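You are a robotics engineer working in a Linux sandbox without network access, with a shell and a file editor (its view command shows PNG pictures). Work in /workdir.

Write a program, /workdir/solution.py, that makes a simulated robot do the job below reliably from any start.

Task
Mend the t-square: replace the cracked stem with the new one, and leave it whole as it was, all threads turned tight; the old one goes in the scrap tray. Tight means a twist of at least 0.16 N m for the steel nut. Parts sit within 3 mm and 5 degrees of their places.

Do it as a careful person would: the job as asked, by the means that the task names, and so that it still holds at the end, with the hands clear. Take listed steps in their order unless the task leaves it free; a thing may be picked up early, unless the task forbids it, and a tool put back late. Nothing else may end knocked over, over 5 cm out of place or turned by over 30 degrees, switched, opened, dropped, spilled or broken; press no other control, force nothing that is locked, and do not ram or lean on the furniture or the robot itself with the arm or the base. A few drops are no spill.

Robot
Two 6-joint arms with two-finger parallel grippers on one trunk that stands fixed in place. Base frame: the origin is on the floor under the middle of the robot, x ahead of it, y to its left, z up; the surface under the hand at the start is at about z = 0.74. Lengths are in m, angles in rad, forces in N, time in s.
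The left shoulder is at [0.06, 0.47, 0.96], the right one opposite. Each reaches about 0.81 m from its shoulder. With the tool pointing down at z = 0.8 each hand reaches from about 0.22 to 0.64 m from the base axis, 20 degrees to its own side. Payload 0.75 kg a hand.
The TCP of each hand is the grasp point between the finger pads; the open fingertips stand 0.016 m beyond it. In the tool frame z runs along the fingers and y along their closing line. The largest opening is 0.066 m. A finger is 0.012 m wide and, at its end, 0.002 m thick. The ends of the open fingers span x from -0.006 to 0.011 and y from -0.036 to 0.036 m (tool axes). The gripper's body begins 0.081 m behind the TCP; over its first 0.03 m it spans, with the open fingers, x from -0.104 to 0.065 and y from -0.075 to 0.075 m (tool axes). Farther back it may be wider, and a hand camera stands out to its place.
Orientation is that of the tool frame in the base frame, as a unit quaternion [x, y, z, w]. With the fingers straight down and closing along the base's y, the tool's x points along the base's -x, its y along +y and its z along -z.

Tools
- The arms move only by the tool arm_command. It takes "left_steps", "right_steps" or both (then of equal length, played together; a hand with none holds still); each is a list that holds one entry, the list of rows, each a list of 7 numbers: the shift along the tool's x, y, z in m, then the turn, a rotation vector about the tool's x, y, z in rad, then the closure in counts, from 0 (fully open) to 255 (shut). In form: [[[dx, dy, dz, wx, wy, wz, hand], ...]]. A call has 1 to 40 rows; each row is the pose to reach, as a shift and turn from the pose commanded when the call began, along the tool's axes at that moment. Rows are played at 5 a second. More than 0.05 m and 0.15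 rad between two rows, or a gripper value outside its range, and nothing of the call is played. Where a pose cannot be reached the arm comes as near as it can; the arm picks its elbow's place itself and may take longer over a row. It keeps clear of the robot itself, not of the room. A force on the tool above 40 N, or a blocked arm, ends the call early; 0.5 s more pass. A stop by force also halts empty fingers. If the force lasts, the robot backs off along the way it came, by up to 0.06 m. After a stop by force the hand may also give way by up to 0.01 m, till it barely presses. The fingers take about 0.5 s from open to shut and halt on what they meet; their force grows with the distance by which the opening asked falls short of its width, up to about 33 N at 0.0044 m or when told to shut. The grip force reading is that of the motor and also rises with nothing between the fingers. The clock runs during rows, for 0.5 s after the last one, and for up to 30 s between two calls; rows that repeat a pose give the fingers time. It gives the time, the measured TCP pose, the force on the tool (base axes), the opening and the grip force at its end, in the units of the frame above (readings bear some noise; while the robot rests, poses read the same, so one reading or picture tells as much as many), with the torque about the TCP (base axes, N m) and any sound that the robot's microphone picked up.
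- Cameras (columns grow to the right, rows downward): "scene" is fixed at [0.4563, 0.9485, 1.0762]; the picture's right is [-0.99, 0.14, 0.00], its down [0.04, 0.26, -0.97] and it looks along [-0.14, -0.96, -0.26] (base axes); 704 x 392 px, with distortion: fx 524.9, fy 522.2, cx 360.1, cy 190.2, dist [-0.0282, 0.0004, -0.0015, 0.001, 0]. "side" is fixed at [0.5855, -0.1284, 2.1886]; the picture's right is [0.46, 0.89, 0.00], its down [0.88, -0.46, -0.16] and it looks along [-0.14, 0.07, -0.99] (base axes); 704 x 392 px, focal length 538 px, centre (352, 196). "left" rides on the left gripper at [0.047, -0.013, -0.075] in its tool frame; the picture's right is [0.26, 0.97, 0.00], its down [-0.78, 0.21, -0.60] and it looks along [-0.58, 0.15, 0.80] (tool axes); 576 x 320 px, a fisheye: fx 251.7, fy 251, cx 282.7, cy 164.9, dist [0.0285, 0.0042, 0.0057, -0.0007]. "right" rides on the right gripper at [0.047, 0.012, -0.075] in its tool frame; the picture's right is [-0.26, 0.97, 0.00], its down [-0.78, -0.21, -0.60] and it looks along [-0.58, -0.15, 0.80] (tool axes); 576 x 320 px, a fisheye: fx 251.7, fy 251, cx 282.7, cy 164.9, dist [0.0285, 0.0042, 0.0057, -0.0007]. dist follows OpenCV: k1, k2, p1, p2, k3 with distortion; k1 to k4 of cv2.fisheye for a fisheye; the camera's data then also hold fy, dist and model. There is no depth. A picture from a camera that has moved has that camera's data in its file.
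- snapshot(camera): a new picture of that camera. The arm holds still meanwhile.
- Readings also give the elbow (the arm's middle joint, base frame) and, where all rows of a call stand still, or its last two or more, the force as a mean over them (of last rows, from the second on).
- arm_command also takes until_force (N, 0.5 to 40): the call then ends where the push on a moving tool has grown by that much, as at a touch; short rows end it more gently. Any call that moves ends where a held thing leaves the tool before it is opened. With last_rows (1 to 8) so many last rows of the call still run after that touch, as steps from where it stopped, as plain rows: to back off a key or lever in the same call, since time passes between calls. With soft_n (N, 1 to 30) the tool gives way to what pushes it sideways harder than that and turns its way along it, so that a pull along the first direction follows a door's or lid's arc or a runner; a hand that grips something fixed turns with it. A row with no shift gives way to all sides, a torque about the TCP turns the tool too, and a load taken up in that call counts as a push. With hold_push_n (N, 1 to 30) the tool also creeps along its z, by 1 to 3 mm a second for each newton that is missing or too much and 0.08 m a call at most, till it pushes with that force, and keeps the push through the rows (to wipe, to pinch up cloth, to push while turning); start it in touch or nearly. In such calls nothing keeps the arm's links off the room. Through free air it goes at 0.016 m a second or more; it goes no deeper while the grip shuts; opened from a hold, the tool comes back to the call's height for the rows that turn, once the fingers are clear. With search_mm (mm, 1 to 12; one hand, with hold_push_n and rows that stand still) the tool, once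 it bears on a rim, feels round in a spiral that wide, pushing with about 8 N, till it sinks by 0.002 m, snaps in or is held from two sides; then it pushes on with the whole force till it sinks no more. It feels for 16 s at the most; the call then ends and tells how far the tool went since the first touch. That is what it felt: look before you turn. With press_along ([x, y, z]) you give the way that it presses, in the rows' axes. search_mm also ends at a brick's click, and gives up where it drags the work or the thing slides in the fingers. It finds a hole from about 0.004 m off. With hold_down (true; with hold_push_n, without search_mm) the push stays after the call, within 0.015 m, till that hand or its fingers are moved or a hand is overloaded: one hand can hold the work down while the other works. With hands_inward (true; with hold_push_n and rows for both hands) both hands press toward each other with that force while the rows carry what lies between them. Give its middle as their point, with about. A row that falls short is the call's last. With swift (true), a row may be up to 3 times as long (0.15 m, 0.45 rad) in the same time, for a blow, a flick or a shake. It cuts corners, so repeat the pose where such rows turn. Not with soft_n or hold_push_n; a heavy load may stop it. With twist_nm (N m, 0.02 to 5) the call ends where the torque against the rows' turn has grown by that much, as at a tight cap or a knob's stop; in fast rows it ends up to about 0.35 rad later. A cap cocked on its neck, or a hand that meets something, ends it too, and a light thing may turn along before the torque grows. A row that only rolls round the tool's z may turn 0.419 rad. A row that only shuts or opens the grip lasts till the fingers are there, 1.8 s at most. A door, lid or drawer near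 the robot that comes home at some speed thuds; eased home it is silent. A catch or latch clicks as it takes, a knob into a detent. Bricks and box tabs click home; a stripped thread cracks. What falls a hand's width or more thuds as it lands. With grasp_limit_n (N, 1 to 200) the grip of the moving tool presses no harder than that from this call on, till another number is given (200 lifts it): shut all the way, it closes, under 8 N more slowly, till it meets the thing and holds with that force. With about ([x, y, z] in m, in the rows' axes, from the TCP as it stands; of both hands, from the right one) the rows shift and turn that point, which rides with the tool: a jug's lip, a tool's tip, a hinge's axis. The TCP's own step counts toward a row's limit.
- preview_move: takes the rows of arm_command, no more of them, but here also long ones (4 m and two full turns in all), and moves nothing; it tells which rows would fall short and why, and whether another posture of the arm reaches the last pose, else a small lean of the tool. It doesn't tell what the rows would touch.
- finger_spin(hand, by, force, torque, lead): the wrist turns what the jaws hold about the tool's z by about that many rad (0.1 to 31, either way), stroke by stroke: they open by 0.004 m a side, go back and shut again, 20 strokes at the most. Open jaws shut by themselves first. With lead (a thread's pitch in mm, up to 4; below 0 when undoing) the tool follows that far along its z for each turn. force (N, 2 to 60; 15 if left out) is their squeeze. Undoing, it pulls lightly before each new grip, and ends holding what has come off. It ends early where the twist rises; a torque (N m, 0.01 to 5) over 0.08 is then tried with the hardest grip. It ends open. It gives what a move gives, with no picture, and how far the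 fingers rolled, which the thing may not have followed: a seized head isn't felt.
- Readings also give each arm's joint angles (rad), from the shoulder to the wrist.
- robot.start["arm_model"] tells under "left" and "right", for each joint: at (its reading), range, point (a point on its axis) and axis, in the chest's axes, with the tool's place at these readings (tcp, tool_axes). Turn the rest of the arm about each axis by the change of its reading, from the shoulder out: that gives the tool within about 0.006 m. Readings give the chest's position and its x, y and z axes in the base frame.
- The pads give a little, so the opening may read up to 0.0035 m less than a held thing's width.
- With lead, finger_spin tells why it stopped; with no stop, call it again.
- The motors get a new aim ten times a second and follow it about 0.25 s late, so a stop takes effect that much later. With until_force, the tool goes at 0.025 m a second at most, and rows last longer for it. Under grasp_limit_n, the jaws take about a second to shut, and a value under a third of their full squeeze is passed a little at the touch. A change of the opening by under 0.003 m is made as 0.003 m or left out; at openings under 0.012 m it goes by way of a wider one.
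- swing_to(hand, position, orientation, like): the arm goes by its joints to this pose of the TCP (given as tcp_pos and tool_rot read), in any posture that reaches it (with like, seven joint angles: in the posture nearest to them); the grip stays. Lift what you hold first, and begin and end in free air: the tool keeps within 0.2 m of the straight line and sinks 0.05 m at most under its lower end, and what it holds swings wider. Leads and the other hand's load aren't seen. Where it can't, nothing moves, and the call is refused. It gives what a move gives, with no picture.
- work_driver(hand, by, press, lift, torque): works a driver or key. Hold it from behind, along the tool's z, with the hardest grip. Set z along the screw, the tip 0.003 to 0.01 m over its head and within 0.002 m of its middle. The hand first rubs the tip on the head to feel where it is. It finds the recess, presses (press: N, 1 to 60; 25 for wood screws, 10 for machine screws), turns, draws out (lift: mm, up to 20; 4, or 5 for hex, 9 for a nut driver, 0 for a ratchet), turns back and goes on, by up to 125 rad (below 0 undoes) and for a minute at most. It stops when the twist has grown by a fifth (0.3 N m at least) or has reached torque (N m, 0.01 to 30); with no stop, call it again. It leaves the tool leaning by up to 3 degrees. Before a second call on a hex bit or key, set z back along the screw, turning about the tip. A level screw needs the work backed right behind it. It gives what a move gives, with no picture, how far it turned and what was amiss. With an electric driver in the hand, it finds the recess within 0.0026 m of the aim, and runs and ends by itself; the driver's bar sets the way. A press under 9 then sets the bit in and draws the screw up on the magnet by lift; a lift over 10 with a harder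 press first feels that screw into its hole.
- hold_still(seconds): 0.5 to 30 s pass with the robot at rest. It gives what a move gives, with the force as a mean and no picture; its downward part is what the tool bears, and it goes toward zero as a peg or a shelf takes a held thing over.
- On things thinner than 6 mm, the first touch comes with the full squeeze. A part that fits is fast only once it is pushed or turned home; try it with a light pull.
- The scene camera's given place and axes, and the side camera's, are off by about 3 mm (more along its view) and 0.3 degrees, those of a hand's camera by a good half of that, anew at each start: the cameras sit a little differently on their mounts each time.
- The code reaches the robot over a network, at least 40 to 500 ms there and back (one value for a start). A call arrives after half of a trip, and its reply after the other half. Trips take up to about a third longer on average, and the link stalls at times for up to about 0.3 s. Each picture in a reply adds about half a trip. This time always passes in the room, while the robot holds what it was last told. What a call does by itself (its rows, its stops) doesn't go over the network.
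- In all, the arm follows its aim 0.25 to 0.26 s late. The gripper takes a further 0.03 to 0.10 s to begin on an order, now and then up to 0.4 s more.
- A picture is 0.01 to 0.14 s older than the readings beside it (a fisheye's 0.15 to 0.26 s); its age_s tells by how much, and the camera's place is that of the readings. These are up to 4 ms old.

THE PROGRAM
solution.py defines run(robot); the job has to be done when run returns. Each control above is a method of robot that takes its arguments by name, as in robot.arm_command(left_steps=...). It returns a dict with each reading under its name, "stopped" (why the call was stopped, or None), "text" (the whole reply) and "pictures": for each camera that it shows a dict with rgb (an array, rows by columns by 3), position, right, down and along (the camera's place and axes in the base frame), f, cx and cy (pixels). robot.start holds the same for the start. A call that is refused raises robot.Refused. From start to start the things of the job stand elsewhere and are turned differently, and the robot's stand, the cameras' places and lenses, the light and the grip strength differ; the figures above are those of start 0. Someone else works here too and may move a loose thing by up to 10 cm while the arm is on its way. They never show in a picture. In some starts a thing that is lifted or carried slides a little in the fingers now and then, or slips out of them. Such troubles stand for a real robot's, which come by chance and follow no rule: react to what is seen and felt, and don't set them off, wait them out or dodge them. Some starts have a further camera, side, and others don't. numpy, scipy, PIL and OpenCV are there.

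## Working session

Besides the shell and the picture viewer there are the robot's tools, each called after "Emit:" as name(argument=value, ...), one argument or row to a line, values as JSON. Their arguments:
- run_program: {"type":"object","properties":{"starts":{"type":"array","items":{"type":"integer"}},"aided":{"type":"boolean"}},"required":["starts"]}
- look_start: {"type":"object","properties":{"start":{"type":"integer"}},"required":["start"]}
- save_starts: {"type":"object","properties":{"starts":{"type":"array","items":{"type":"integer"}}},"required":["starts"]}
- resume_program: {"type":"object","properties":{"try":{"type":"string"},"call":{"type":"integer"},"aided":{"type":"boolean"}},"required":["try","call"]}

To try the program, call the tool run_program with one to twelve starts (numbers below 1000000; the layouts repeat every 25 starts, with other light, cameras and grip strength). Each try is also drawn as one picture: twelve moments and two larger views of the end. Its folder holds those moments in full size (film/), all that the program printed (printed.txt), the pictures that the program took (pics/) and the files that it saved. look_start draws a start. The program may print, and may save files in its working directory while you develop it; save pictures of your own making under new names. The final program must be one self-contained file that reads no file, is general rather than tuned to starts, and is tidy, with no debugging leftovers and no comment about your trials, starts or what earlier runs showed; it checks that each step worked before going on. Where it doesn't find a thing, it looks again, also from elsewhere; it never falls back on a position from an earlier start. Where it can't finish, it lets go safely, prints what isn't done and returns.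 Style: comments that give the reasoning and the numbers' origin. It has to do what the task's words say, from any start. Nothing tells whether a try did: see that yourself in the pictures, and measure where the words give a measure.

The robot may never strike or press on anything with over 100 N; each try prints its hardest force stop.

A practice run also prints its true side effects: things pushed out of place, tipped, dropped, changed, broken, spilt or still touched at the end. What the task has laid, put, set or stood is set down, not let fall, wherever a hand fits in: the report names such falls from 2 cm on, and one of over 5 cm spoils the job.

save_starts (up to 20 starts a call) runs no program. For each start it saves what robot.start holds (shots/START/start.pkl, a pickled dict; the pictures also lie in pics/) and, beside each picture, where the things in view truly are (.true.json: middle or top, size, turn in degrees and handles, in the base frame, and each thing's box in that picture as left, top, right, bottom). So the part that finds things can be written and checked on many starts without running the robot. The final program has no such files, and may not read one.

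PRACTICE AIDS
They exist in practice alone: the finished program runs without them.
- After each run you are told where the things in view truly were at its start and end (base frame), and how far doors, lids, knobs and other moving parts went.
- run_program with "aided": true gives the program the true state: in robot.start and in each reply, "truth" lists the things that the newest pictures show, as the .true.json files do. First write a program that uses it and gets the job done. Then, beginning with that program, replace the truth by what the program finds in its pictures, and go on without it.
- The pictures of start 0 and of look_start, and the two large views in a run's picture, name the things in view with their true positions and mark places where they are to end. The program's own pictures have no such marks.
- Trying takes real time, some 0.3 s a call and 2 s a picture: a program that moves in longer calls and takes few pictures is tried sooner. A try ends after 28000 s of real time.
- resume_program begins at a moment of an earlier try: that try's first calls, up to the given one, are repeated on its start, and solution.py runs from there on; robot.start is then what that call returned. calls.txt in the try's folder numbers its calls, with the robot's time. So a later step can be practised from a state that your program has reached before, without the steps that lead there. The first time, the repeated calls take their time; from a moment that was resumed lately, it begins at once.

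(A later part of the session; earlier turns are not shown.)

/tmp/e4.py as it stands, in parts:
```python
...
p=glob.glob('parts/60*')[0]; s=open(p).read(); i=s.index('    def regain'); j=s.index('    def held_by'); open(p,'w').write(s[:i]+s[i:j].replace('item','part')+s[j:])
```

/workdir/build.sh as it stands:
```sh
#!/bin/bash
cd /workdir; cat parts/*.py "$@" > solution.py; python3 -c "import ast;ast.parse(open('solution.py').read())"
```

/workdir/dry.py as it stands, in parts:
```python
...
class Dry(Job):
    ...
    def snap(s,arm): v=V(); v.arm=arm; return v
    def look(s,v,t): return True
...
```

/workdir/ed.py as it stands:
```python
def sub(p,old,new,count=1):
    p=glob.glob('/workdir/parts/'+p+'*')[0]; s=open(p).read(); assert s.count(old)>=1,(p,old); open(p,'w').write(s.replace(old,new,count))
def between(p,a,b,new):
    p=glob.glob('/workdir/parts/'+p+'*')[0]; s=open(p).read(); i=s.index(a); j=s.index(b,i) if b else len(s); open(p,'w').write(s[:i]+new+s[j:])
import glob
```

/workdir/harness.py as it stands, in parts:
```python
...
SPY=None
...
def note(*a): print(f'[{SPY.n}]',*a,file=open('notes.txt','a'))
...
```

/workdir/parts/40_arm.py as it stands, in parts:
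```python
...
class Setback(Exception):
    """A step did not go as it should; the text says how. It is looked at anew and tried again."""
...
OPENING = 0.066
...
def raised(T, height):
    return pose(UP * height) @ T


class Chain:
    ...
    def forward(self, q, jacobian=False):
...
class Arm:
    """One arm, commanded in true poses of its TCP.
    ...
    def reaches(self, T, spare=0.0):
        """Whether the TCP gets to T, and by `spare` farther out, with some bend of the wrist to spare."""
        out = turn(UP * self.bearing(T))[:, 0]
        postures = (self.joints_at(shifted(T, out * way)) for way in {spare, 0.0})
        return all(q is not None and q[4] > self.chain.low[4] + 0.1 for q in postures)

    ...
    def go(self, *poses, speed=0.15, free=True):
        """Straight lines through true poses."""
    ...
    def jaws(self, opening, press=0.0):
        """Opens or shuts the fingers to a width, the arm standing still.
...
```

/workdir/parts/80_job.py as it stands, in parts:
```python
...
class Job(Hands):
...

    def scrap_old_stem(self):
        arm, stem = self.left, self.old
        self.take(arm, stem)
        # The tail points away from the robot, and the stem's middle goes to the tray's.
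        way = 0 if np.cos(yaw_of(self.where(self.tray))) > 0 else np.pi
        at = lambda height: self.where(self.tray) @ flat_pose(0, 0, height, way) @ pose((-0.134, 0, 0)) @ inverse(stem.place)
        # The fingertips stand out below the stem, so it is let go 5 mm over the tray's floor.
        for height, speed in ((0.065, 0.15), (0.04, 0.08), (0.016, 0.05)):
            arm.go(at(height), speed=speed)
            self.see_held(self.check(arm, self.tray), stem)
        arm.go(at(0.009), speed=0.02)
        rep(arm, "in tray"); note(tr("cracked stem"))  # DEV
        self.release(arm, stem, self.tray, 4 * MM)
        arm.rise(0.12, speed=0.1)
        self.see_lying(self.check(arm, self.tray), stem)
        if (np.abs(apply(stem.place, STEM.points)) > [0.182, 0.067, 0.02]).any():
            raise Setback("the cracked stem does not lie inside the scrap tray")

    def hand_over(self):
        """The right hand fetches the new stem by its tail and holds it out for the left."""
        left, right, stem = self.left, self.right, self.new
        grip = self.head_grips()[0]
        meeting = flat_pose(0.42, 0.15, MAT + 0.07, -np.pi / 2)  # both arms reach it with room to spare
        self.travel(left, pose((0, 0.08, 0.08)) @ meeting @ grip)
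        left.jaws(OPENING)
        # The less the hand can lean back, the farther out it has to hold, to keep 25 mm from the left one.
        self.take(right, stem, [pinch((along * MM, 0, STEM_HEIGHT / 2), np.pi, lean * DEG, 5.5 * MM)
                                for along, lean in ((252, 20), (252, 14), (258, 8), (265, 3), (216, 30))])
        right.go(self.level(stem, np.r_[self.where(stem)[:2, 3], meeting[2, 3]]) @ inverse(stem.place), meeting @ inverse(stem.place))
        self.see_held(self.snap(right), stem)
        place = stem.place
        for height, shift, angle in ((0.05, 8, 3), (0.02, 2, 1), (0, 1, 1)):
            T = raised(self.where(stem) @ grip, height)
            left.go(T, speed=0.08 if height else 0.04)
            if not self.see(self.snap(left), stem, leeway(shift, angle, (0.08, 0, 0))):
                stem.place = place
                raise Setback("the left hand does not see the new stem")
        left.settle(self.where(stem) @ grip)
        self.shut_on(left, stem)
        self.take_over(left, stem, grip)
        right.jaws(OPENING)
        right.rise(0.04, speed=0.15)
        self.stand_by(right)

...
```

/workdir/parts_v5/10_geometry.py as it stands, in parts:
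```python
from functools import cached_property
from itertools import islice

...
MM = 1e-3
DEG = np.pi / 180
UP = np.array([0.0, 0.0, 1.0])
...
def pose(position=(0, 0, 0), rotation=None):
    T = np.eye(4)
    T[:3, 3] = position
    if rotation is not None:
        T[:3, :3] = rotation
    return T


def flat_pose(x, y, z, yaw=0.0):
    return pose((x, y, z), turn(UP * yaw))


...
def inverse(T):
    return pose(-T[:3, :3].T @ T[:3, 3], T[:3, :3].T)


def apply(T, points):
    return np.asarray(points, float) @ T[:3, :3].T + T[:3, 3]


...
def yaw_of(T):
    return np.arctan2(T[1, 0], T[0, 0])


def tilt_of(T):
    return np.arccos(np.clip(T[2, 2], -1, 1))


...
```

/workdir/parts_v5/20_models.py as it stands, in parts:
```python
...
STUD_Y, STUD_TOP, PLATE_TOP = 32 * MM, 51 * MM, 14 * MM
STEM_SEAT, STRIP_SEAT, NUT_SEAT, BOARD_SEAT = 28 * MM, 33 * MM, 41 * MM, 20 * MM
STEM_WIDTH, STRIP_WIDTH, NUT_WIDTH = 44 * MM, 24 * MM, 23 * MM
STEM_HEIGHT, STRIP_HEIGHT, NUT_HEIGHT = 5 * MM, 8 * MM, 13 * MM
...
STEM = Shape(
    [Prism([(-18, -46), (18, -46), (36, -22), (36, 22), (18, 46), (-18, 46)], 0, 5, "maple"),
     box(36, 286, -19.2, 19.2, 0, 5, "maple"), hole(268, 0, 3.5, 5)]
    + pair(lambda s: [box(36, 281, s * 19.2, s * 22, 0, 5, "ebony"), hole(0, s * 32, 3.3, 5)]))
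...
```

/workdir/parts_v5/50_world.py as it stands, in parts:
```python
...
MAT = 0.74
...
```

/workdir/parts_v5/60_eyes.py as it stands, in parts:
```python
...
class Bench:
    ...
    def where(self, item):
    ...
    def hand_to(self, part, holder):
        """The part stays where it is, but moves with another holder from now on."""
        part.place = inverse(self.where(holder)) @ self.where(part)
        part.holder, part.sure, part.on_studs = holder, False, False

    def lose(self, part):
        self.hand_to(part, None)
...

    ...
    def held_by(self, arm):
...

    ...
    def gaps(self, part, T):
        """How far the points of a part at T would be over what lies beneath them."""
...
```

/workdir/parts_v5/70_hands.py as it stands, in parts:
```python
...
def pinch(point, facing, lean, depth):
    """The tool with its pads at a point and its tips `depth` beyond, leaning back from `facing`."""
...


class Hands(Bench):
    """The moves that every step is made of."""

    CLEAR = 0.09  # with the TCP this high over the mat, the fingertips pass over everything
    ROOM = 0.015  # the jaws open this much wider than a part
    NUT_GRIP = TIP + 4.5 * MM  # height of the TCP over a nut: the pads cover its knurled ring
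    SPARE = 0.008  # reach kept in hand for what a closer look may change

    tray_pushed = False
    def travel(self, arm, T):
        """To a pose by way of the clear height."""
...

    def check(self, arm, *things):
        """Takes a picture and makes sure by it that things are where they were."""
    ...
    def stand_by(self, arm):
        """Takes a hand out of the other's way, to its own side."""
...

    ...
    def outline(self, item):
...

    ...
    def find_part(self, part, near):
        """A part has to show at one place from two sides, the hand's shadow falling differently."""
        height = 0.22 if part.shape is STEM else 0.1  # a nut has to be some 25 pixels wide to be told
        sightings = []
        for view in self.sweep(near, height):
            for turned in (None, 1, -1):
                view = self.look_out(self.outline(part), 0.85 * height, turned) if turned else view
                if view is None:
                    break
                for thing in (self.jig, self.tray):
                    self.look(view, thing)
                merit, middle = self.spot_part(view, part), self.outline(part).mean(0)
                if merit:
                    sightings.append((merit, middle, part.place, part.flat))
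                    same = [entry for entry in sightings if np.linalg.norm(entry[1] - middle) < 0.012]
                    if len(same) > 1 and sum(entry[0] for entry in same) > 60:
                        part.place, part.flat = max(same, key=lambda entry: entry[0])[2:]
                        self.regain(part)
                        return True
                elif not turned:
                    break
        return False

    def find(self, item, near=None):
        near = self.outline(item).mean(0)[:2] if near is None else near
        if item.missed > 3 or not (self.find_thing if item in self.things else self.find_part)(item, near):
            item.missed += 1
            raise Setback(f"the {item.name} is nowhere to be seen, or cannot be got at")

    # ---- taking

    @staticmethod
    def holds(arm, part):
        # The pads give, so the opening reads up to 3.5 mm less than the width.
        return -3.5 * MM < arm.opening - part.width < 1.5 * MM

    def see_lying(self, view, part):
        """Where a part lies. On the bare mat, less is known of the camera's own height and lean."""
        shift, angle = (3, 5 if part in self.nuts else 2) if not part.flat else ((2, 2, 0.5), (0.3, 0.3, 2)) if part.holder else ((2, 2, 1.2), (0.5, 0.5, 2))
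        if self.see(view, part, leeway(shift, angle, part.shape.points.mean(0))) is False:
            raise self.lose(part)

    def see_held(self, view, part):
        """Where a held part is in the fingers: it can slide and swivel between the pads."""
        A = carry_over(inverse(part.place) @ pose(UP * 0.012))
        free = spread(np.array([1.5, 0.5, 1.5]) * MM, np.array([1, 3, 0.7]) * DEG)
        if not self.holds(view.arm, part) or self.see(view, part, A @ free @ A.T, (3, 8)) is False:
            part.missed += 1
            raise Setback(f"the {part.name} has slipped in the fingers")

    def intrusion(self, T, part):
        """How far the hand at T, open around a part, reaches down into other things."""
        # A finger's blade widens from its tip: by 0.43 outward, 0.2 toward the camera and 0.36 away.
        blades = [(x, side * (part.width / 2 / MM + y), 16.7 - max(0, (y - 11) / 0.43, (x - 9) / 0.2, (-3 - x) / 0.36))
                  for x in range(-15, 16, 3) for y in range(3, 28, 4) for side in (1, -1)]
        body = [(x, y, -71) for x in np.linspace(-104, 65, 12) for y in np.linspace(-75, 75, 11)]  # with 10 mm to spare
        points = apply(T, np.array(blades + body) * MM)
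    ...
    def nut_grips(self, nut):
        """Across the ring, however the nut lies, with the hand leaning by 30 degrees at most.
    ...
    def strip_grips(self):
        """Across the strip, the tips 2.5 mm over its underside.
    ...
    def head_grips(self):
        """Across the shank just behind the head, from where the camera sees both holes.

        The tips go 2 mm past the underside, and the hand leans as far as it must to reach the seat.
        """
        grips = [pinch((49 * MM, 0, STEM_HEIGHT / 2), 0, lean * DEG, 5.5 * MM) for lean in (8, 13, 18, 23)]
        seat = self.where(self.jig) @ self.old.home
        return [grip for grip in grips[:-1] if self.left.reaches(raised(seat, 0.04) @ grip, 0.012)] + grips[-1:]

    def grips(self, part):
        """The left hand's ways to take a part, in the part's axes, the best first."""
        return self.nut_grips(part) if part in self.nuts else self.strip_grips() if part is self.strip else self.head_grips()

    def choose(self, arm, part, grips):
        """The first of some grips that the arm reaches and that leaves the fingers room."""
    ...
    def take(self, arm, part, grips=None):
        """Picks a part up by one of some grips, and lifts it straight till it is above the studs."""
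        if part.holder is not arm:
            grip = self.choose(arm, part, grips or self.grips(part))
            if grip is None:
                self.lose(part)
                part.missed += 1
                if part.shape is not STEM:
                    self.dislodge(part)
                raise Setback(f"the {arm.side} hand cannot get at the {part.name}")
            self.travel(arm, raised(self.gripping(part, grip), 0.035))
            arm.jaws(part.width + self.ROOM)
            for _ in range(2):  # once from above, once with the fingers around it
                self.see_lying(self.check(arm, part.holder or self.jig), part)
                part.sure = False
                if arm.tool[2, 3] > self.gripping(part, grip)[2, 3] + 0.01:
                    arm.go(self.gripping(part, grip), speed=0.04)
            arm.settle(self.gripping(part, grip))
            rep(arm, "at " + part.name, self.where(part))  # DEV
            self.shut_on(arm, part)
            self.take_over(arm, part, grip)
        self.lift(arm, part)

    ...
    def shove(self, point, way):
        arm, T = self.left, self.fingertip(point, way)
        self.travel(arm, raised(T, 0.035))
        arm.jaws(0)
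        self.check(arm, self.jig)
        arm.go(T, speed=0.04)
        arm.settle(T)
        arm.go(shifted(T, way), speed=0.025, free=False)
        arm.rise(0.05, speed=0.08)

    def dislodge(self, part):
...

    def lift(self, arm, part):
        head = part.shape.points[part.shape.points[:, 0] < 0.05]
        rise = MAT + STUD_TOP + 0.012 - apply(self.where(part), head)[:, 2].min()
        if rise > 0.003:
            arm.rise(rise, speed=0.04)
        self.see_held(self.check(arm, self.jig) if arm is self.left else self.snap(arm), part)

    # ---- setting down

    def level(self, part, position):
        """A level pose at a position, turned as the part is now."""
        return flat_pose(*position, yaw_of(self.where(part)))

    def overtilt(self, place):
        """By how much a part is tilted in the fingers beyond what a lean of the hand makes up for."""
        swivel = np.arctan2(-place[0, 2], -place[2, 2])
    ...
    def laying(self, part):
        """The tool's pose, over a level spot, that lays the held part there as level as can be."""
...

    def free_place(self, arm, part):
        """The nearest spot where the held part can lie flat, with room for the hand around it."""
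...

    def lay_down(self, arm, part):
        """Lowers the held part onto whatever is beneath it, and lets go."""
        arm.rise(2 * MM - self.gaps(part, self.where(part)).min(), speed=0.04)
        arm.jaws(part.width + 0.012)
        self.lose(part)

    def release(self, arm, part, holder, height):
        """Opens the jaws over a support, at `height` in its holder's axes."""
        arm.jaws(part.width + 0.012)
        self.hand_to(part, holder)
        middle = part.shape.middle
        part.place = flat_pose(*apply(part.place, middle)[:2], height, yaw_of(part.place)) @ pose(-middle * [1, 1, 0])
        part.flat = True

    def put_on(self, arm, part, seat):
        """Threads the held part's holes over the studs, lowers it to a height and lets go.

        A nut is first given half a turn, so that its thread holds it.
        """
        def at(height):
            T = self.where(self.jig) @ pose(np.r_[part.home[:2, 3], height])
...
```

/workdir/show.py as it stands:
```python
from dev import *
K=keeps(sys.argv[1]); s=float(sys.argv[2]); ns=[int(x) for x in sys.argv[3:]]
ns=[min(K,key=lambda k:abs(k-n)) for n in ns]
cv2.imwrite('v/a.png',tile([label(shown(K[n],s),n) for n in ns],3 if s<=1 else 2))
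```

```bash
cd /workdir && cat > p.py <<'E'
from ed import *
# lifting: every point of the part, and again if the picture shows it hanging lower
between('70','    def lift(self, arm, part):','    # ---- setting down','''    def lift(self, arm, part):
        """Straight up till all of the part is above the studs, also if it turns out to droop."""
        for tries in range(3):
            rise = MAT + STUD_TOP + 0.012 - self.outline(part)[:, 2].min()
            if tries and rise < 0.01:
                break
            if rise > 0.003:
                arm.rise(rise, speed=0.04)
            self.see_held(self.check(arm, self.jig) if arm is self.left else self.snap(arm), part)

''')
sub('70','''            part.missed += 1
            raise Setback(f"the {part.name} has slipped in the fingers")''','''            raise Setback(f"the {part.name} has slipped in the fingers")''')
sub('70','''                arm.jaws(0)
                if not self.holds(arm, part):
                    self.lose(part)
                elif part.missed > 1:  # there is no telling how it lies in the fingers
                    self.lay_down(arm, part)
''','''                arm.jaws(0)
                part.missed += 1
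                if not self.holds(arm, part):
                    self.lose(part)
                elif part.missed > 1:  # twice with one grip: it had better be taken anew
                    self.lay_down(arm, part)
''')
between('70','    def lay_down(self, arm, part):','    def release(self','''    def lay_down(self, arm, part):
        """Lowers the held part onto a free spot, or else onto whatever is beneath it, and lets go."""
        with suppress(Setback):
            self.travel(arm, raised(self.free_place(arm, part) @ self.laying(part), 0.02))
        arm.rise(2 * MM - self.gaps(part, self.where(part)).min(), speed=0.04)
        arm.jaws(part.width + 0.012)
        self.lose(part)

    def lay_stem(self, arm, stem, thing, place, gap):
        """Carries the held stem to a place on a thing, and lets go `gap` over it."""
        at = lambda height: raised(self.where(thing) @ place, height) @ inverse(stem.place)
        for height, speed in ((0.06, 0.15), (0.035, 0.08), (0.012, 0.05)):
            arm.go(at(height), speed=speed)
            self.see_held(self.check(arm, thing), stem)
        arm.go(at(gap), speed=0.02)
        self.release(arm, stem, thing, place[2, 3])
        arm.rise(0.12, speed=0.1)
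        self.see_lying(self.check(arm, thing), stem)

''')
sub('70','''    def grips(self, part):
        """The left hand's ways to take a part, in the part's axes, the best first."""
        return self.nut_grips(part) if part in self.nuts else self.strip_grips() if part is self.strip else self.head_grips()
''','''    @staticmethod
    def tail_grips():
        """For the right hand. The less it leans back, the farther out it holds, to keep 25 mm from the left one."""
        return [shank_grip(along, np.pi, lean) for along, lean in ((252, 20), (252, 14), (258, 8), (265, 3))]

    def fallen_grips(self, arm, stem, facing, goal):
        """Anywhere along a fallen stem, as long as the hand can then lay it at `goal`."""
        places = (205, 175, 145, 115, 85) if facing else (49, 80, 110, 140, 170, 200)
        grips = [shank_grip(along, facing, lean) for along in places for lean in (8, 18, 0, -10)]
        return [grip for grip in grips if tilt_of(self.where(stem) @ grip) > 145 * DEG
                and all(arm.reaches(raised(goal @ grip, up), self.SPARE) for up in (0, 0.06, 0.12))]

    def grips(self, part):
        """The left hand's ways to take a part, in the part's axes, the best first."""
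        if part.shape is STEM:
            return self.head_grips()
        return self.strip_grips() if part is self.strip else self.nut_grips(part)
''')
sub('70','''        """Across the shank just behind the head, from where the camera sees both holes.

        The tips go 2 mm past the underside, and the hand leans as far as it must to reach the seat.
        """
        grips = [pinch((49 * MM, 0, STEM_HEIGHT / 2), 0, lean * DEG, 5.5 * MM) for lean in (8, 13, 18, 23)]
''','''        """Just behind the head, from where the camera sees both holes, leaning as far as the seat needs."""
        grips = [shank_grip(49, 0, lean) for lean in (8, 13, 18, 23)]
''')
sub('70','''class Hands(Bench):''','''def shank_grip(along, facing, lean):
    """Across a stem's shank (mm from its holes, degrees of lean), the tips 2 mm past its underside."""
    return pinch((along * MM, 0, STEM_HEIGHT / 2), facing, lean * DEG, 5.5 * MM)


class Hands(Bench):''')
between('80','    def scrap_old_stem(self):','        self.see_held(self.snap(right), stem)','''    def scrap_old_stem(self):
        arm, stem = self.left, self.old
        inside = lambda: (np.abs(apply(inverse(self.where(self.tray)), self.outline(stem))) < [0.182, 0.067, 0.02]).all()
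        if stem.missed > 1 and stem.holder is not arm and inside():  # it has slipped in, out of the fingers' reach
            return self.hand_to(stem, self.tray)
        # The tail points away from the robot, and the stem's middle goes to the tray's.
        way = 0 if np.cos(yaw_of(self.where(self.tray))) > 0 else np.pi
        place = flat_pose(0, 0, TRAY_FLOOR, way) @ pose((-0.134, 0, 0))
        self.take(arm, stem, self.head_grips() + self.fallen_grips(arm, stem, 0, self.where(self.tray) @ place))
        self.lay_stem(arm, stem, self.tray, place, 5 * MM)  # the fingertips stand out below the stem
        if not inside():
            raise Setback("the cracked stem does not lie inside the scrap tray")

    def hand_over(self):
        """The right hand fetches the new stem by its tail and holds it out for the left."""
        left, right, stem = self.left, self.right, self.new
        if stem.holder is not right and self.choose(right, stem, self.tail_grips()) is None:
            # It has fallen so that its tail cannot be had, and first goes back on its board.
            place = pose(UP * BOARD_SEAT)
            self.stand_by(left)
            self.take(right, stem, self.fallen_grips(right, stem, np.pi, self.where(self.board) @ place))
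            self.lay_stem(right, stem, self.board, place, 1 * MM)
        grip = self.head_grips()[0]
        meeting = flat_pose(0.42, 0.15, MAT + 0.07, -np.pi / 2)  # both arms reach it with room to spare
        self.travel(left, pose((0, 0.08, 0.08)) @ meeting @ grip)
        left.jaws(OPENING)
        self.take(right, stem, self.tail_grips())
        right.go(meeting @ inverse(stem.place))
''')
sub('70','grip = self.choose(arm, part, grips or self.grips(part))','grip = self.choose(arm, part, self.grips(part) if grips is None else grips)')
sub('70','''            item.missed += 1
            raise Setback(f"the {item.name} is nowhere''','''            item.missed += 1
            if item is self.new.holder is self.board:  # the board looks different if the stem has left it
                self.lose(self.new)
            raise Setback(f"the {item.name} is nowhere''')
sub('70','''                for thing in (self.jig, self.tray):
                    self.look(view, thing)
''','''                for thing in (self.jig, self.tray):
                    self.look(view, thing)
                if part is self.new and not self.look(view, self.board):
                    self.board.known = False
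''')
sub('20','STEM_SEAT, STRIP_SEAT, NUT_SEAT, BOARD_SEAT = 28 * MM, 33 * MM, 41 * MM, 20 * MM','STEM_SEAT, STRIP_SEAT, NUT_SEAT = 28 * MM, 33 * MM, 41 * MM\nBOARD_SEAT, TRAY_FLOOR = 20 * MM, 4 * MM')
sub('10','from itertools import islice','from contextlib import suppress\nfrom itertools import islice')
E
python3 p.py; head -24 parts/10_geometry.py; sed -n 108,137p parts/20_models.py; grep -n "def level" -A4 parts/70_hands.py; grep -n "self.level" parts/*.py | cut -c1-80
```

```text
from functools import cached_property
from contextlib import suppress
from itertools import islice

import cv2
import numpy as np
from scipy.ndimage import maximum_filter1d
from scipy.spatial.transform import Rotation

MM = 1e-3
DEG = np.pi / 180
UP = np.array([0.0, 0.0, 1.0])


# ---------------------------------------------------------------- poses (4 x 4 matrices)

def turn(vector):
    return Rotation.from_rotvec(vector).as_matrix()


def turn_of(matrix):
    return Rotation.from_matrix(matrix).as_rotvec()


    a = np.linspace(0, np.pi, 9)
    end = np.c_[radius * np.cos(a), reach + radius * np.sin(a)]
    return Prism(np.vstack([end, -end]), low, high, material, pitch=2.5)


# The parts' sizes in mm, measured in close pictures. The jig's frame has its origin on the mat
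# under the middle of the two studs, x along the stem toward its tail, z up. Stem, strip and nut
# have theirs in their lower faces, at the middle of their holes.
STUD_Y, STUD_TOP, PLATE_TOP = 32 * MM, 51 * MM, 14 * MM
STEM_SEAT, STRIP_SEAT, NUT_SEAT = 28 * MM, 33 * MM, 41 * MM
BOARD_SEAT, TRAY_FLOOR = 20 * MM, 4 * MM
STEM_WIDTH, STRIP_WIDTH, NUT_WIDTH = 44 * MM, 24 * MM, 23 * MM
STEM_HEIGHT, STRIP_HEIGHT, NUT_HEIGHT = 5 * MM, 8 * MM, 13 * MM
JIG = Shape(
    [box(-35, 315, -90, 90, 0, 14, "plate"), box(-18, 18, -75, 75, 14, 27.3, "walnut"),
     box(245, 265, -30, 30, 14, 28, "block")]
    + pair(lambda s: [box(-14, 14, s * 75.5, s * 84, 14, 22, "block"),
                      box(18.4, 27, s * 44, s * 72, 14, 22, "block"),
                      box(-27, -18.4, s * 44, s * 72, 14, 22, "block"),
                      disc(0, s * 32, 3, 28, 50.7, "brass", 12)]))
STEM = Shape(
    [Prism([(-18, -46), (18, -46), (36, -22), (36, 22), (18, 46), (-18, 46)], 0, 5, "maple"),
     box(36, 286, -19.2, 19.2, 0, 5, "maple"), hole(268, 0, 3.5, 5)]
    + pair(lambda s: [box(36, 281, s * 19.2, s * 22, 0, 5, "ebony"), hole(0, s * 32, 3.3, 5)]))
STRIP = Shape([rounded_bar(12, 35, 0, 8, "strip")] + pair(lambda s: [hole(0, s * 32, 3.3, 8)]))
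TRAY = Shape([box(-182, 182, -67, 67, 0, 4, "tray")]
             + pair(lambda s: [box(-185, 185, s * 67, s * 70, 0, 30, "tray"),
                               box(s * 182, s * 185, -70, 70, 0, 30, "tray")]))
BOARD = Shape([box(-26, 294, -55, 55, 0, 8, "board"), box(29, 39, -32, 32, 8, 20, "block"),
               box(229, 239, -32, 32, 8, 20, "block")])
322:    def level(self, part, position):
323-        """A level pose at a position, turned as the part is now."""
324-        return flat_pose(*position, yaw_of(self.where(part)))
325-
326-    def overtilt(self, place):
parts/70_hands.py:422:            return (self.level(part, T[:3, 3]) if part in 
```

```bash
cd /workdir && cat > p.py <<'E'
from ed import *
sub('70','''                arm.jaws(0)
                part.missed += 1
                if not self.holds(arm, part):
                    self.lose(part)
                elif part.missed > 1:  # twice with one grip: it had better be taken anew
                    self.lay_down(arm, part)
''','''                arm.jaws(0)
                if not self.holds(arm, part):
                    self.lose(part)
                elif part.missed:  # a second setback with one grip: it had better be taken anew
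                    self.lay_down(arm, part)
                else:
                    part.missed = 1
''')
sub('10','from functools import cached_property\nfrom contextlib import suppress\n','from contextlib import suppress\nfrom functools import cached_property\n')
E
python3 p.py; cat > drops2.py <<'E'


# ======== stem drop tests
RNG=None; JOB=[]
COUNT={("cracked stem","left"):2,("new stem","right"):3,("new stem","left"):1}
_follow=Arm.follow
def follow(self,path,free=True):
    global RNG
    if RNG is None: RNG=np.random.default_rng(int(abs(SPY.start['left_tcp_pos'][0])*1e4)+int(abs(SPY.start['right_tcp_pos'][1])*1e7)+SEED)
    held=[p for j in JOB for p in j.held_by(self) if COUNT.get((p.name,self.side),0)>0]
    far=np.linalg.norm((self.chain.forward(path[-1])-self.chain.forward(self.aim))[:2,3])>0.03
    if not(held and far): return _follow(self,path,free)
    part=held[0]; COUNT[part.name,self.side]-=1
    k=RNG.integers(1,len(path)+1)
    _follow(self,path[:k],free)
    note('DROP',part.name,self.side,k,len(path))
    self.jaws(part.width+0.02); self.jaws(0)
    raise Setback('dropped on purpose')
Arm.follow=follow
Job.TRIES=14
_regain=Job.regain
def regain(self,item):
    _regain(self,item)
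    T=inverse(self.where(self.jig))@self.where(item); top=item.shape.points[:,2].max()
    note('REGAIN',item.name,apply(T,(0.134*(item.shape is STEM),0,top/2))*1e3,'yaw %.0f tilt %.0f'%(yaw_of(T)/DEG,tilt_of(T)/DEG),'flat',item.flat,'studs',item.on_studs,'TRUE',rel(item))
Job.regain=regain
def rel(item):
    J=TRUTH.get('setting jig')
    if not J: return
    Tj=flat_pose(*J['centre'][:2],MAT,J['yaw']*DEG)@pose((-0.14,0,0))
    return [(apply(inverse(Tj),t['centre'])*1e3,round(t['yaw']-J['yaw']),t['tilt']) for t in SPY.seen if 'centre' in t and (t['name']==item.name or 'nut' in item.name and 'nut' in t['name'])]
TRUTH={}
_snap=Job.snap
def snap(self,arm):
    JOB[:]=[self]
    v=_snap(self,arm); TRUTH.update({t['name']:t for t in SPY.seen if 'centre' in t}); return v
Job.snap=snap
_steps=Job.steps
Job.steps=lambda self:_steps(self)[:5]
SEED=1
E
export OMP_NUM_THREADS=1; (python3 dry.py 0 13 > o1.txt 2>&1 & python3 dry.py 13 25 > o2.txt 2>&1; wait); cat o1.txt o2.txt | grep -v "   ok\|  slid ok"; ./build.sh harness.py drops2.py
```

```text
(no output)
```

Emit:
run_program(
  starts=[13,20,22,19],
  aided=true,
)

```text
start 13: the program ran to its end; ended at 955 s after 474 calls; force stops 1, the hardest at 40 N; side effects: none; picture: runs/030_start13/film.png
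truly, at the start (base frame, m): setting jig middle [0.498, 0.003, 0.754], turned -82.0 degrees; walnut square head middle [0.479, 0.141, 0.772], turned -82.0 degrees; new stem middle [0.417, -0.282, 0.762], turned -179.0 degrees; clamp strip middle [0.479, 0.141, 0.777], turned -82.0 degrees; steel nut middle [0.447, 0.137, 0.787], turned -82.0 degrees; steel nut middle [0.51, 0.146, 0.787], turned -82.0 degrees; cracked stem middle [0.497, 0.009, 0.771], turned -82.0 degrees; scrap tray top [0.45, 0.325, 0.744], turned -11.0 degrees; scrap tray middle [0.45, 0.325, 0.755], turned -11.0 degrees; spare stem board middle [0.417, -0.282, 0.75], turned -179.0 degrees
truly, at the end (base frame, m): setting jig middle [0.498, 0.002, 0.754], turned -82.0 degrees; walnut square head middle [0.48, 0.141, 0.772], turned -82.0 degrees; new stem middle [0.429, -0.219, 0.76], turned -167.0 degrees; clamp strip middle [0.367, 0.194, 0.744], turned -82.0 degrees; steel nut middle [0.433, 0.07, 0.76], turned -81.0 degrees; steel nut middle [0.434, 0.023, 0.76], turned -107.0 degrees; cracked stem middle [0.452, 0.323, 0.746], turned -11.0 degrees; scrap tray top [0.45, 0.324, 0.744], turned -11.0 degrees; spare stem board middle [0.417, -0.282, 0.75], turned -179.0 degrees; scrap tray middle [0.45, 0.324, 0.755], turned -11.0 degrees
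setback: dropped on purpose
setback: dropped on purpose
setback: dropped on purpose
setback: the right arm did not get there (stopped in row 2 (right hand): the force on the tool passed its limit at 40 N (the readings are from after the stop); the commanded pose is now the measured one)
setback: the spare stem board is nowhere to be seen, or cannot be got at
setback: the spare stem board is nowhere to be seen, or cannot be got at
setback: the spare stem board is nowhere to be seen, or cannot be got at
setback: the spare stem board is nowhere to be seen, or cannot be got at
setback: the spare stem board is nowhere to be seen, or cannot be got at
setback: the spare stem board is nowhere to be seen, or cannot be got at
setback: the spare stem board is nowhere to be seen, or cannot be got at
setback: the spare stem board is nowhere to be seen, or cannot be got at
setback: the spare stem board is nowhere to be seen, or cannot be got at
setback: the spare stem board is nowhere to be seen, or cannot be got at
setback: the spare stem board is nowhere to be seen, or cannot be got at
not done: fit the new stem

start 20: the program ran to its end; ended at 727 s after 358 calls; force stops 0; side effects: none; picture: runs/030_start20/film.png
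truly, at the start (base frame, m): setting jig middle [0.509, -0.019, 0.754], turned -85.0 degrees; walnut square head middle [0.497, 0.12, 0.772], turned -85.0 degrees; new stem middle [0.452, -0.306, 0.762], turned -173.0 degrees; clamp strip middle [0.497, 0.12, 0.777], turned -85.0 degrees; steel nut middle [0.465, 0.118, 0.787], turned -85.0 degrees; steel nut middle [0.529, 0.123, 0.787], turned -85.0 degrees; cracked stem middle [0.508, -0.013, 0.771], turned -85.0 degrees; scrap tray top [0.472, 0.272, 0.744], turned -6.0 degrees; scrap tray middle [0.472, 0.272, 0.755], turned -6.0 degrees; spare stem board middle [0.452, -0.306, 0.75], turned -173.0 degrees
truly, at the end (base frame, m): setting jig middle [0.509, -0.019, 0.754], turned -85.0 degrees; walnut square head middle [0.497, 0.12, 0.772], turned -85.0 degrees; new stem middle [0.509, -0.014, 0.771], turned -85.0 degrees; clamp strip middle [0.359, 0.171, 0.744], turned -85.0 degrees; steel nut middle [0.446, 0.055, 0.76], turned -87.0 degrees; steel nut middle [0.364, 0.115, 0.746], turned -102.0 degrees; cracked stem middle [0.477, 0.272, 0.746], turned -5.0 degrees; scrap tray top [0.473, 0.272, 0.744], turned -6.0 degrees; spare stem board middle [0.451, -0.306, 0.75], turned -173.0 degrees; scrap tray middle [0.473, 0.272, 0.755], turned -6.0 degrees
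setback: dropped on purpose
setback: dropped on purpose
setback: dropped on purpose
setback: dropped on purpose
setback: dropped on purpose
the t-square is mended

start 22: the program ran to its end; ended at 1215 s after 528 calls; force stops 0; side effects: none; picture: runs/030_start22/film.png
truly, at the start (base frame, m): setting jig middle [0.401, -0.045, 0.754], turned -86.0 degrees; walnut square head middle [0.39, 0.094, 0.772], turned -86.0 degrees; new stem middle [0.435, -0.339, 0.762], turned -179.0 degrees; clamp strip middle [0.39, 0.094, 0.777], turned -86.0 degrees; steel nut middle [0.358, 0.092, 0.787], turned -86.0 degrees; steel nut middle [0.422, 0.097, 0.787], turned -86.0 degrees; cracked stem middle [0.401, -0.039, 0.771], turned -86.0 degrees; scrap tray top [0.475, 0.252, 0.744], turned 4.0 degrees; scrap tray middle [0.475, 0.252, 0.755], turned 4.0 degrees; spare stem board middle [0.435, -0.339, 0.75], turned -179.0 degrees
truly, at the end (base frame, m): setting jig middle [0.401, -0.045, 0.754], turned -86.0 degrees; walnut square head middle [0.39, 0.094, 0.772], turned -85.0 degrees; new stem middle [0.45, -0.337, 0.762], turned -178.0 degrees; clamp strip middle [0.275, -0.03, 0.744], turned 4.0 degrees; steel nut middle [0.336, 0.028, 0.76], turned -94.0 degrees; steel nut middle [0.343, -0.021, 0.76], turned -85.0 degrees; cracked stem middle [0.478, 0.253, 0.746], turned 4.0 degrees; scrap tray top [0.475, 0.252, 0.744], turned 4.0 degrees; spare stem board middle [0.435, -0.339, 0.75], turned -179.0 degrees; scrap tray middle [0.475, 0.252, 0.755], turned 4.0 degrees
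setback: dropped on purpose
setback: dropped on purpose
setback: dropped on purpose
setback: dropped on purpose
setback: the new stem is nowhere to be seen, or cannot be got at
setback: the spare stem board is nowhere to be seen, or cannot be got at
setback: the spare stem board is nowhere to be seen, or cannot be got at
setback: the spare stem board is nowhere to be seen, or cannot be got at
setback: the spare stem board is nowhere to be seen, or cannot be got at
setback: the spare stem board is nowhere to be seen, or cannot be got at
setback: the spare stem board is nowhere to be seen, or cannot be got at
setback: the spare stem board is nowhere to be seen, or cannot be got at
setback: the spare stem board is nowhere to be seen, or cannot be got at
setback: the spare stem board is nowhere to be seen, or cannot be got at
setback: the spare stem board is nowhere to be seen, or cannot be got at
setback: the spare stem board is nowhere to be seen, or cannot be got at
not done: fit the new stem

start 19: the program ran to its end; ended at 714 s after 312 calls; force stops 0; side effects: none; picture: runs/030_start19/film.png
truly, at the start (base frame, m): setting jig middle [0.437, 0.035, 0.754], turned -93.0 degrees; walnut square head middle [0.445, 0.174, 0.772], turned -93.0 degrees; new stem middle [0.432, -0.262, 0.762], turned 166.0 degrees; clamp strip middle [0.445, 0.174, 0.777], turned -93.0 degrees; steel nut middle [0.413, 0.176, 0.787], turned -93.0 degrees; steel nut middle [0.477, 0.173, 0.787], turned -93.0 degrees; cracked stem middle [0.437, 0.041, 0.771], turned -93.0 degrees; scrap tray top [0.445, 0.312, 0.744], turned 0.0 degrees; scrap tray middle [0.445, 0.312, 0.755], turned 0.0 degrees; spare stem board middle [0.432, -0.262, 0.75],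 turned 166.0 degrees
truly, at the end (base frame, m): setting jig middle [0.437, 0.034, 0.754], turned -93.0 degrees; walnut square head middle [0.446, 0.174, 0.772], turned -93.0 degrees; new stem middle [0.439, 0.04, 0.771], turned -93.0 degrees; clamp strip middle [0.381, 0.03, 0.758], turned -3.0 degrees; steel nut middle [0.388, 0.114, 0.76], turned -114.0 degrees; steel nut middle [0.501, 0.107, 0.76], turned -107.0 degrees; cracked stem middle [0.447, 0.312, 0.746], turned 0.0 degrees; scrap tray top [0.445, 0.312, 0.744], turned 0.0 degrees; spare stem board middle [0.432, -0.262, 0.75], turned 166.0 degrees; scrap tray middle [0.445, 0.312, 0.755], turned 0.0 degrees
setback: dropped on purpose
setback: dropped on purpose
setback: the left arm did not get there (stopped in row 5 (left hand): the held thing left the tool; the commanded pose is now the measured one)
setback: dropped on purpose
the t-square is mended
```

```bash
cd /workdir && for r in 13 20 22 19; do echo == $r; grep "DROP\|REGAIN\|SETBACK" runs/030_start$r/notes.txt | grep -v "on purpose" | uniq -f1 | cut -c1-190 | head -14; done; echo; sed -n '/DROP new stem/,$p' runs/030_start13/notes.txt | cut -c1-170 | head -50
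```

```text
== 13
[181] DROP cracked stem left 12 12
[191] REGAIN cracked stem [-182.4    -1.02   10.75] yaw 71 tilt 1 flat False studs False TRUE [(array([-181.03,    0.69,    6.  ]), 71, 0)]
[227] DROP new stem right 6 15
[237] REGAIN new stem [253.46 -76.05  21.9 ] yaw -65 tilt 18 flat False studs False TRUE [(array([255.57, -75.82,  23.  ]), -65, 18)]
[249] DROP new stem right 5 8
[258] REGAIN new stem [ 354.34 -105.87   20.49] yaw -86 tilt 5 flat False studs False TRUE [(array([349.25, -99.09,  20.  ]), -85, 6)]
[269] SETBACK the right arm did not get there (stopped in row 2 (right hand): the force on the tool passed its limit at 40 N (the readings are from after the stop); the commanded pose is now
[325] SETBACK the spare stem board is nowhere to be seen, or cannot be got at
== 20
[188] DROP cracked stem left 8 13
[198] REGAIN cracked stem [-53.66   9.41  34.43] yaw 50 tilt 1 flat False studs False TRUE [(array([-53.96,   8.94,  32.  ]), 50, 1)]
[209] DROP cracked stem left 2 5
[219] REGAIN cracked stem [-89.43   6.64  32.74] yaw 63 tilt 16 flat False studs False TRUE [(array([-89.26,   7.01,  31.  ]), 63, 16)]
[259] DROP new stem right 3 15
[269] REGAIN new stem [346.85 -67.78  16.51] yaw -72 tilt 0 flat True studs False TRUE [(array([346.92, -67.29,  20.  ]), -72, 1)]
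[283] DROP new stem right 11 12
[292] REGAIN new stem [114.09 -89.93  22.56] yaw -4 tilt 30 flat False studs False TRUE [(array([113.14, -89.  ,  22.  ]), -4, 33)]
[307] DROP new stem left 4 6
[317] REGAIN new stem [124.11 -23.54  36.98] yaw -2 tilt 5 flat False studs False TRUE [(array([127.42, -29.01,  43.  ]), -2, 5)]
== 22
[180] DROP cracked stem left 3 15
[190] REGAIN cracked stem [85.57 28.51 24.81] yaw 15 tilt 0 flat True studs False TRUE [(array([87.95, 29.7 , 26.  ]), 16, 4)]
[203] DROP cracked stem left 12 13
[212] REGAIN cracked stem [-124.61   98.79    6.51] yaw 84 tilt 0 flat True studs False TRUE [(array([-124.9 ,   96.71,    6.  ]), 85, 0)]
[254] DROP new stem right 14 16
[265] REGAIN new stem [126.26  61.75  24.12] yaw -29 tilt 13 flat False studs False TRUE [(array([125.23,  61.18,  25.  ]), -28, 14)]
[278] DROP new stem right 13 13
[334] SETBACK the new stem is nowhere to be seen, or cannot be got at
[383] SETBACK the spare stem board is nowhere to be seen, or cannot be got at
== 19
[179] DROP cracked stem left 13 15
[191] REGAIN cracked stem [-95.88   9.1   29.8 ] yaw 84 tilt 16 flat False studs False TRUE [(array([-95.88,  10.67,  26.  ]), 84, 16)]
[227] DROP new stem right 13 17
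[238] REGAIN new stem [198.18   6.33  25.51] yaw -21 tilt 0 flat True studs False TRUE [(array([196.71,   6.98,  30.  ]), -21, 0)]
[249] SETBACK the left arm did not get there (stopped in row 5 (left hand): the held thing left the tool; the commanded pose is now the measured one)
[258] REGAIN new stem [201.32  12.54  30.73] yaw -22 tilt 1 flat False studs False TRUE [(array([200.39,  13.18,  30.  ]), -22, 0)]
[272] DROP new stem left 4 4
[282] REGAIN new stem [131.24  -4.86  44.43] yaw -1 tilt 3 flat False studs False TRUE [(array([132.17,  -3.41,  42.  ]), 0, 5)]

[227] DROP new stem right 6 15
[229] SETBACK dropped on purpose
[235] look setting jig 0.52 e0.60 97/185  [ 0.39  0.7  -1.07] [ 0.16 -0.01  0.2 ] off [-0.37 -0.41  0.58  1.03 -0.08 -1.14]
[235] look scrap tray 0.00 e0.00 0/7  [0. 0. 0.] [0. 0. 0.] off [-0.37 -0.41  0.58  1.03 -0.08 -1.14]
[235] look spare stem board 0.66 e0.48 43/70  [1.93 0.6  0.27] [ 0.04 -0.1   0.16] off [-0.35 -0.49  0.66  1.06  0.03 -1.02]
[235] spot new stem [256. -76.  25.] yaw -148 tilt 17 0.84 0.84 w0.82 n225 ev287 gap 2 8 m137 BELIEVED
[237] look setting jig 0.65 e0.66 289/435  [-4.71 -2.1  -0.6 ] [ 0.27 -0.46 -0.19] off [ 0.56 -0.59  0.93  0.53 -0.18  0.27]
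[237] look scrap tray 0.62 e0.98 75/107  [ 5.16  4.1  -1.29] [0.29 0.12 0.06] off [ 0.28 -0.67  1.3   0.82 -0.61 -0.09]
[237] look spare stem board 0.40 e0.28 44/109  [0. 0. 0.] [0. 0. 0.] off [ 0.28 -0.67  1.3   0.82 -0.61 -0.09]
[237] spot new stem [253. -76.  22.] yaw -148 tilt 18 0.86 0.86 w0.84 n292 ev395 gap -1 6 m194 BELIEVED
[237] REGAIN new stem [253.46 -76.05  21.9 ] yaw -65 tilt 18 flat False studs False TRUE [(array([255.57, -75.82,  23.  ]), -65, 18)]
[241] look setting jig 0.69 e0.67 53/85  [3.3  0.47 0.94] [-0.08 -0.48 -0.25] off [ 0.06 -0.86  1.46  0.68 -0.12 -0.13]
[241] see new stem 0.92 0.90 0.07 e0.87 251 [3.84 1.05 2.47] [0.07 0.06 0.26]
[243] look setting jig 0.87 e0.87 59/68  [ 0.41  0.59 -0.56] [ 0.01 -0.1  -0.1 ] off [-0.01 -0.69  1.29  0.62 -0.03 -0.1 ]
[243] see new stem 0.89 0.88 0.10 e0.81 264 [ 0.51  0.04 -0.2 ] [0.01 0.08 0.05]
[245] at new stem t=489.2 tcp [202.2  -0.1  13.5] tilt [-7.9 -0.1] j6 0.82 w 0.0589 F [3.5, 2.6, -0.7] Mz 0.02 g 0.1  
[248] see new stem 0.84 0.84 0.16 e0.60 236 [0.28 0.34 0.17] [-0.15 -0.05 -0.04]
[249] DROP new stem right 5 8
[250] TEXT arm_command heard: thud
[251] SETBACK dropped on purpose
[256] look setting jig 0.44 e0.38 73/141  [0. 0. 0.] [0. 0. 0.] off [-0.01 -0.69  1.29  0.62 -0.03 -0.1 ]
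[256] look scrap tray 0.00 e0.00 0/1  [0. 0. 0.] [0. 0. 0.] off [-0.01 -0.69  1.29  0.62 -0.03 -0.1 ]
[256] look spare stem board 0.48 e0.54 56/121  [0. 0. 0.] [0. 0. 0.] off [-0.01 -0.69  1.29  0.62 -0.03 -0.1 ]
[256] spot new stem [ 354. -106.   20.] yaw -168 tilt 5 0.83 0.83 w0.80 n257 ev352 gap -0 7 m149 BELIEVED
[258] look setting jig 0.66 e0.60 310/466  [-0.58  0.87  4.79] [ 0.1   0.21 -0.02] off [-0.05 -0.85  0.53  0.79  0.72 -0.2 ]
[258] look scrap tray 0.71 e0.98 70/126  [ 1.15  1.46 -1.41] [0.19 0.05 0.17] off [-0.26 -0.69  0.6   0.99  0.42 -0.61]
[258] look spare stem board 0.23 e0.44 41/178  [0. 0. 0.] [0. 0. 0.] off [-0.26 -0.69  0.6   0.99  0.42 -0.61]
[258] spot new stem [ 350. -100.   21.] yaw -168 tilt 7 0.80 0.80 w0.79 n242 ev313 gap 1 10 m122 BELIEVED
[258] REGAIN new stem [ 354.34 -105.87   20.49] yaw -86 tilt 5 flat False studs False TRUE [(array([349.25, -99.09,  20.  ]), -85, 6)]
[263] look setting jig 0.36 e0.16 23/69  [0. 0. 0.] [0. 0. 0.] off [-0.26 -0.69  0.6   0.99  0.42 -0.61]
[263] see new stem 0.83 0.83 0.17 e0.63 297 [-4.8  -3.59 -0.32] [-0.44 -0.43  0.2 ]
[265] look setting jig 0.34 e0.15 20/63  [0. 0. 0.] [0. 0. 0.] off [-0.26 -0.69  0.6   0.99  0.42 -0.61]
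[265] see new stem 0.87 0.87 0.12 e0.74 312 [-0.42 -0.23  0.32] [-0.06  0.03 -0.03]
[269] TEXT arm_command stops so far: 1, the hardest at 40 N
[269] TEXT arm_command stopped in row 2 (right hand): the force on the tool passed its limit at 40 N (the readings are from after the stop); the commanded pose is now the
[269] SETBACK the right arm did not get there (stopped in row 2 (right hand): the force on the tool passed its limit at 40 N (the readings are from after the stop); the c
[270] TEXT arm_command stops so far: 1, the hardest at 40 N
[271] TEXT arm_command stops so far: 1, the hardest at 40 N
[272] TEXT arm_command stops so far: 1, the hardest at 40 N
[273] spot spare stem board [ 0.28 -0.3 ] 4 0.37 0.46 44 32
[273] spot spare stem board [ 0.55 -0.28] -176 0.29 0.33 42 -10
[273] spot spare stem board [ 0.35 -0.3 ] 4 0.03 0.01 4 -154
[273] spot spare stem board [ 0.61 -0.28] -176 0.03 0.01 5 -153
[274] TEXT arm_command stops so far: 1, the hardest at 40 N
[275] spot spare stem board [ 0.28 -0.3 ] 4 0.47 0.56 43 57
[275] spot spare stem board [ 0.55 -0.28] -176 0.64 0.96 63 157
[275] spot spare stem board [0.45 0.08] -84 0.00 0.04 0 -34
[275] spot spare stem board [ 0.47 -0.18] 96 0.00 0.00 0 0
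[276] TEXT arm_command stops so far: 1, the hardest at 40 N
[277] spot spare stem board [ 0.28 -0.3 ] 4 0.50 0.72 72 118
```

```bash
cd /workdir && sed -n '/\[278\] DROP/,$p' runs/030_start22/notes.txt | grep -v "scrap tray\|setting jig" | cut -c1-150 | head -14; python3 show.py 030_start13 0.9 235 237 256 258 263 265 2>&1 | tail -1
```

```text
[278] DROP new stem right 13 13
[280] SETBACK dropped on purpose
[285] look spare stem board 0.31 e0.04 46/157  [0. 0. 0.] [0. 0. 0.] off [-0.7  -0.88  0.88  1.78 -3.69 -0.66]
[285] spot new stem [434.  25.  23.] yaw -179 tilt 0 0.83 0.83 w0.80 n247 ev311 gap 19 20 m0 
[287] look spare stem board 0.27 e0.03 30/110  [0. 0. 0.] [0. 0. 0.] off [-0.77 -0.64  0.56  1.62 -3.52 -0.94]
[287] spot new stem [434.  27.  22.] yaw -179 tilt 0 0.84 0.84 w0.81 n179 ev257 gap 20 20 m0 
[289] look spare stem board 0.47 e0.02 59/125  [0. 0. 0.] [0. 0. 0.] off [-0.78 -0.47 -0.04  1.66 -2.95 -0.85]
[289] spot new stem [435.  26.  24.] yaw -179 tilt 1 0.94 0.94 w0.92 n244 ev341 gap 20 20 m0 
[291] look spare stem board 0.55 e0.01 100/182  [-0.01 -0.71 -0.76] [-0.06  0.09 -0.23] off [-0.33 -0.62  0.1   1.5  -3.07 -0.48]
[291] spot new stem [435.  25.  24.] yaw -179 tilt 1 0.93 0.93 w0.85 n347 ev469 gap 21 22 m0 
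[293] look spare stem board 0.35 e0.02 64/183  [0. 0. 0.] [0. 0. 0.] off [-0.24 -0.59 -0.09  1.5  -2.9  -0.47]
[293] spot new stem [435.  24.  25.] yaw -179 tilt 0 0.84 0.84 w0.80 n294 ev356 gap 22 22 m0 
[295] look spare stem board 0.20 e0.05 23/131  [0. 0. 0.] [0. 0. 0.] off [-0.24 -0.59 -0.09  1.5  -2.9  -0.47]
[295] spot new stem [433.  25.  24.] yaw -179 tilt 0 0.82 0.82 w0.81 n235 ev316 gap 21 21 m0 
```

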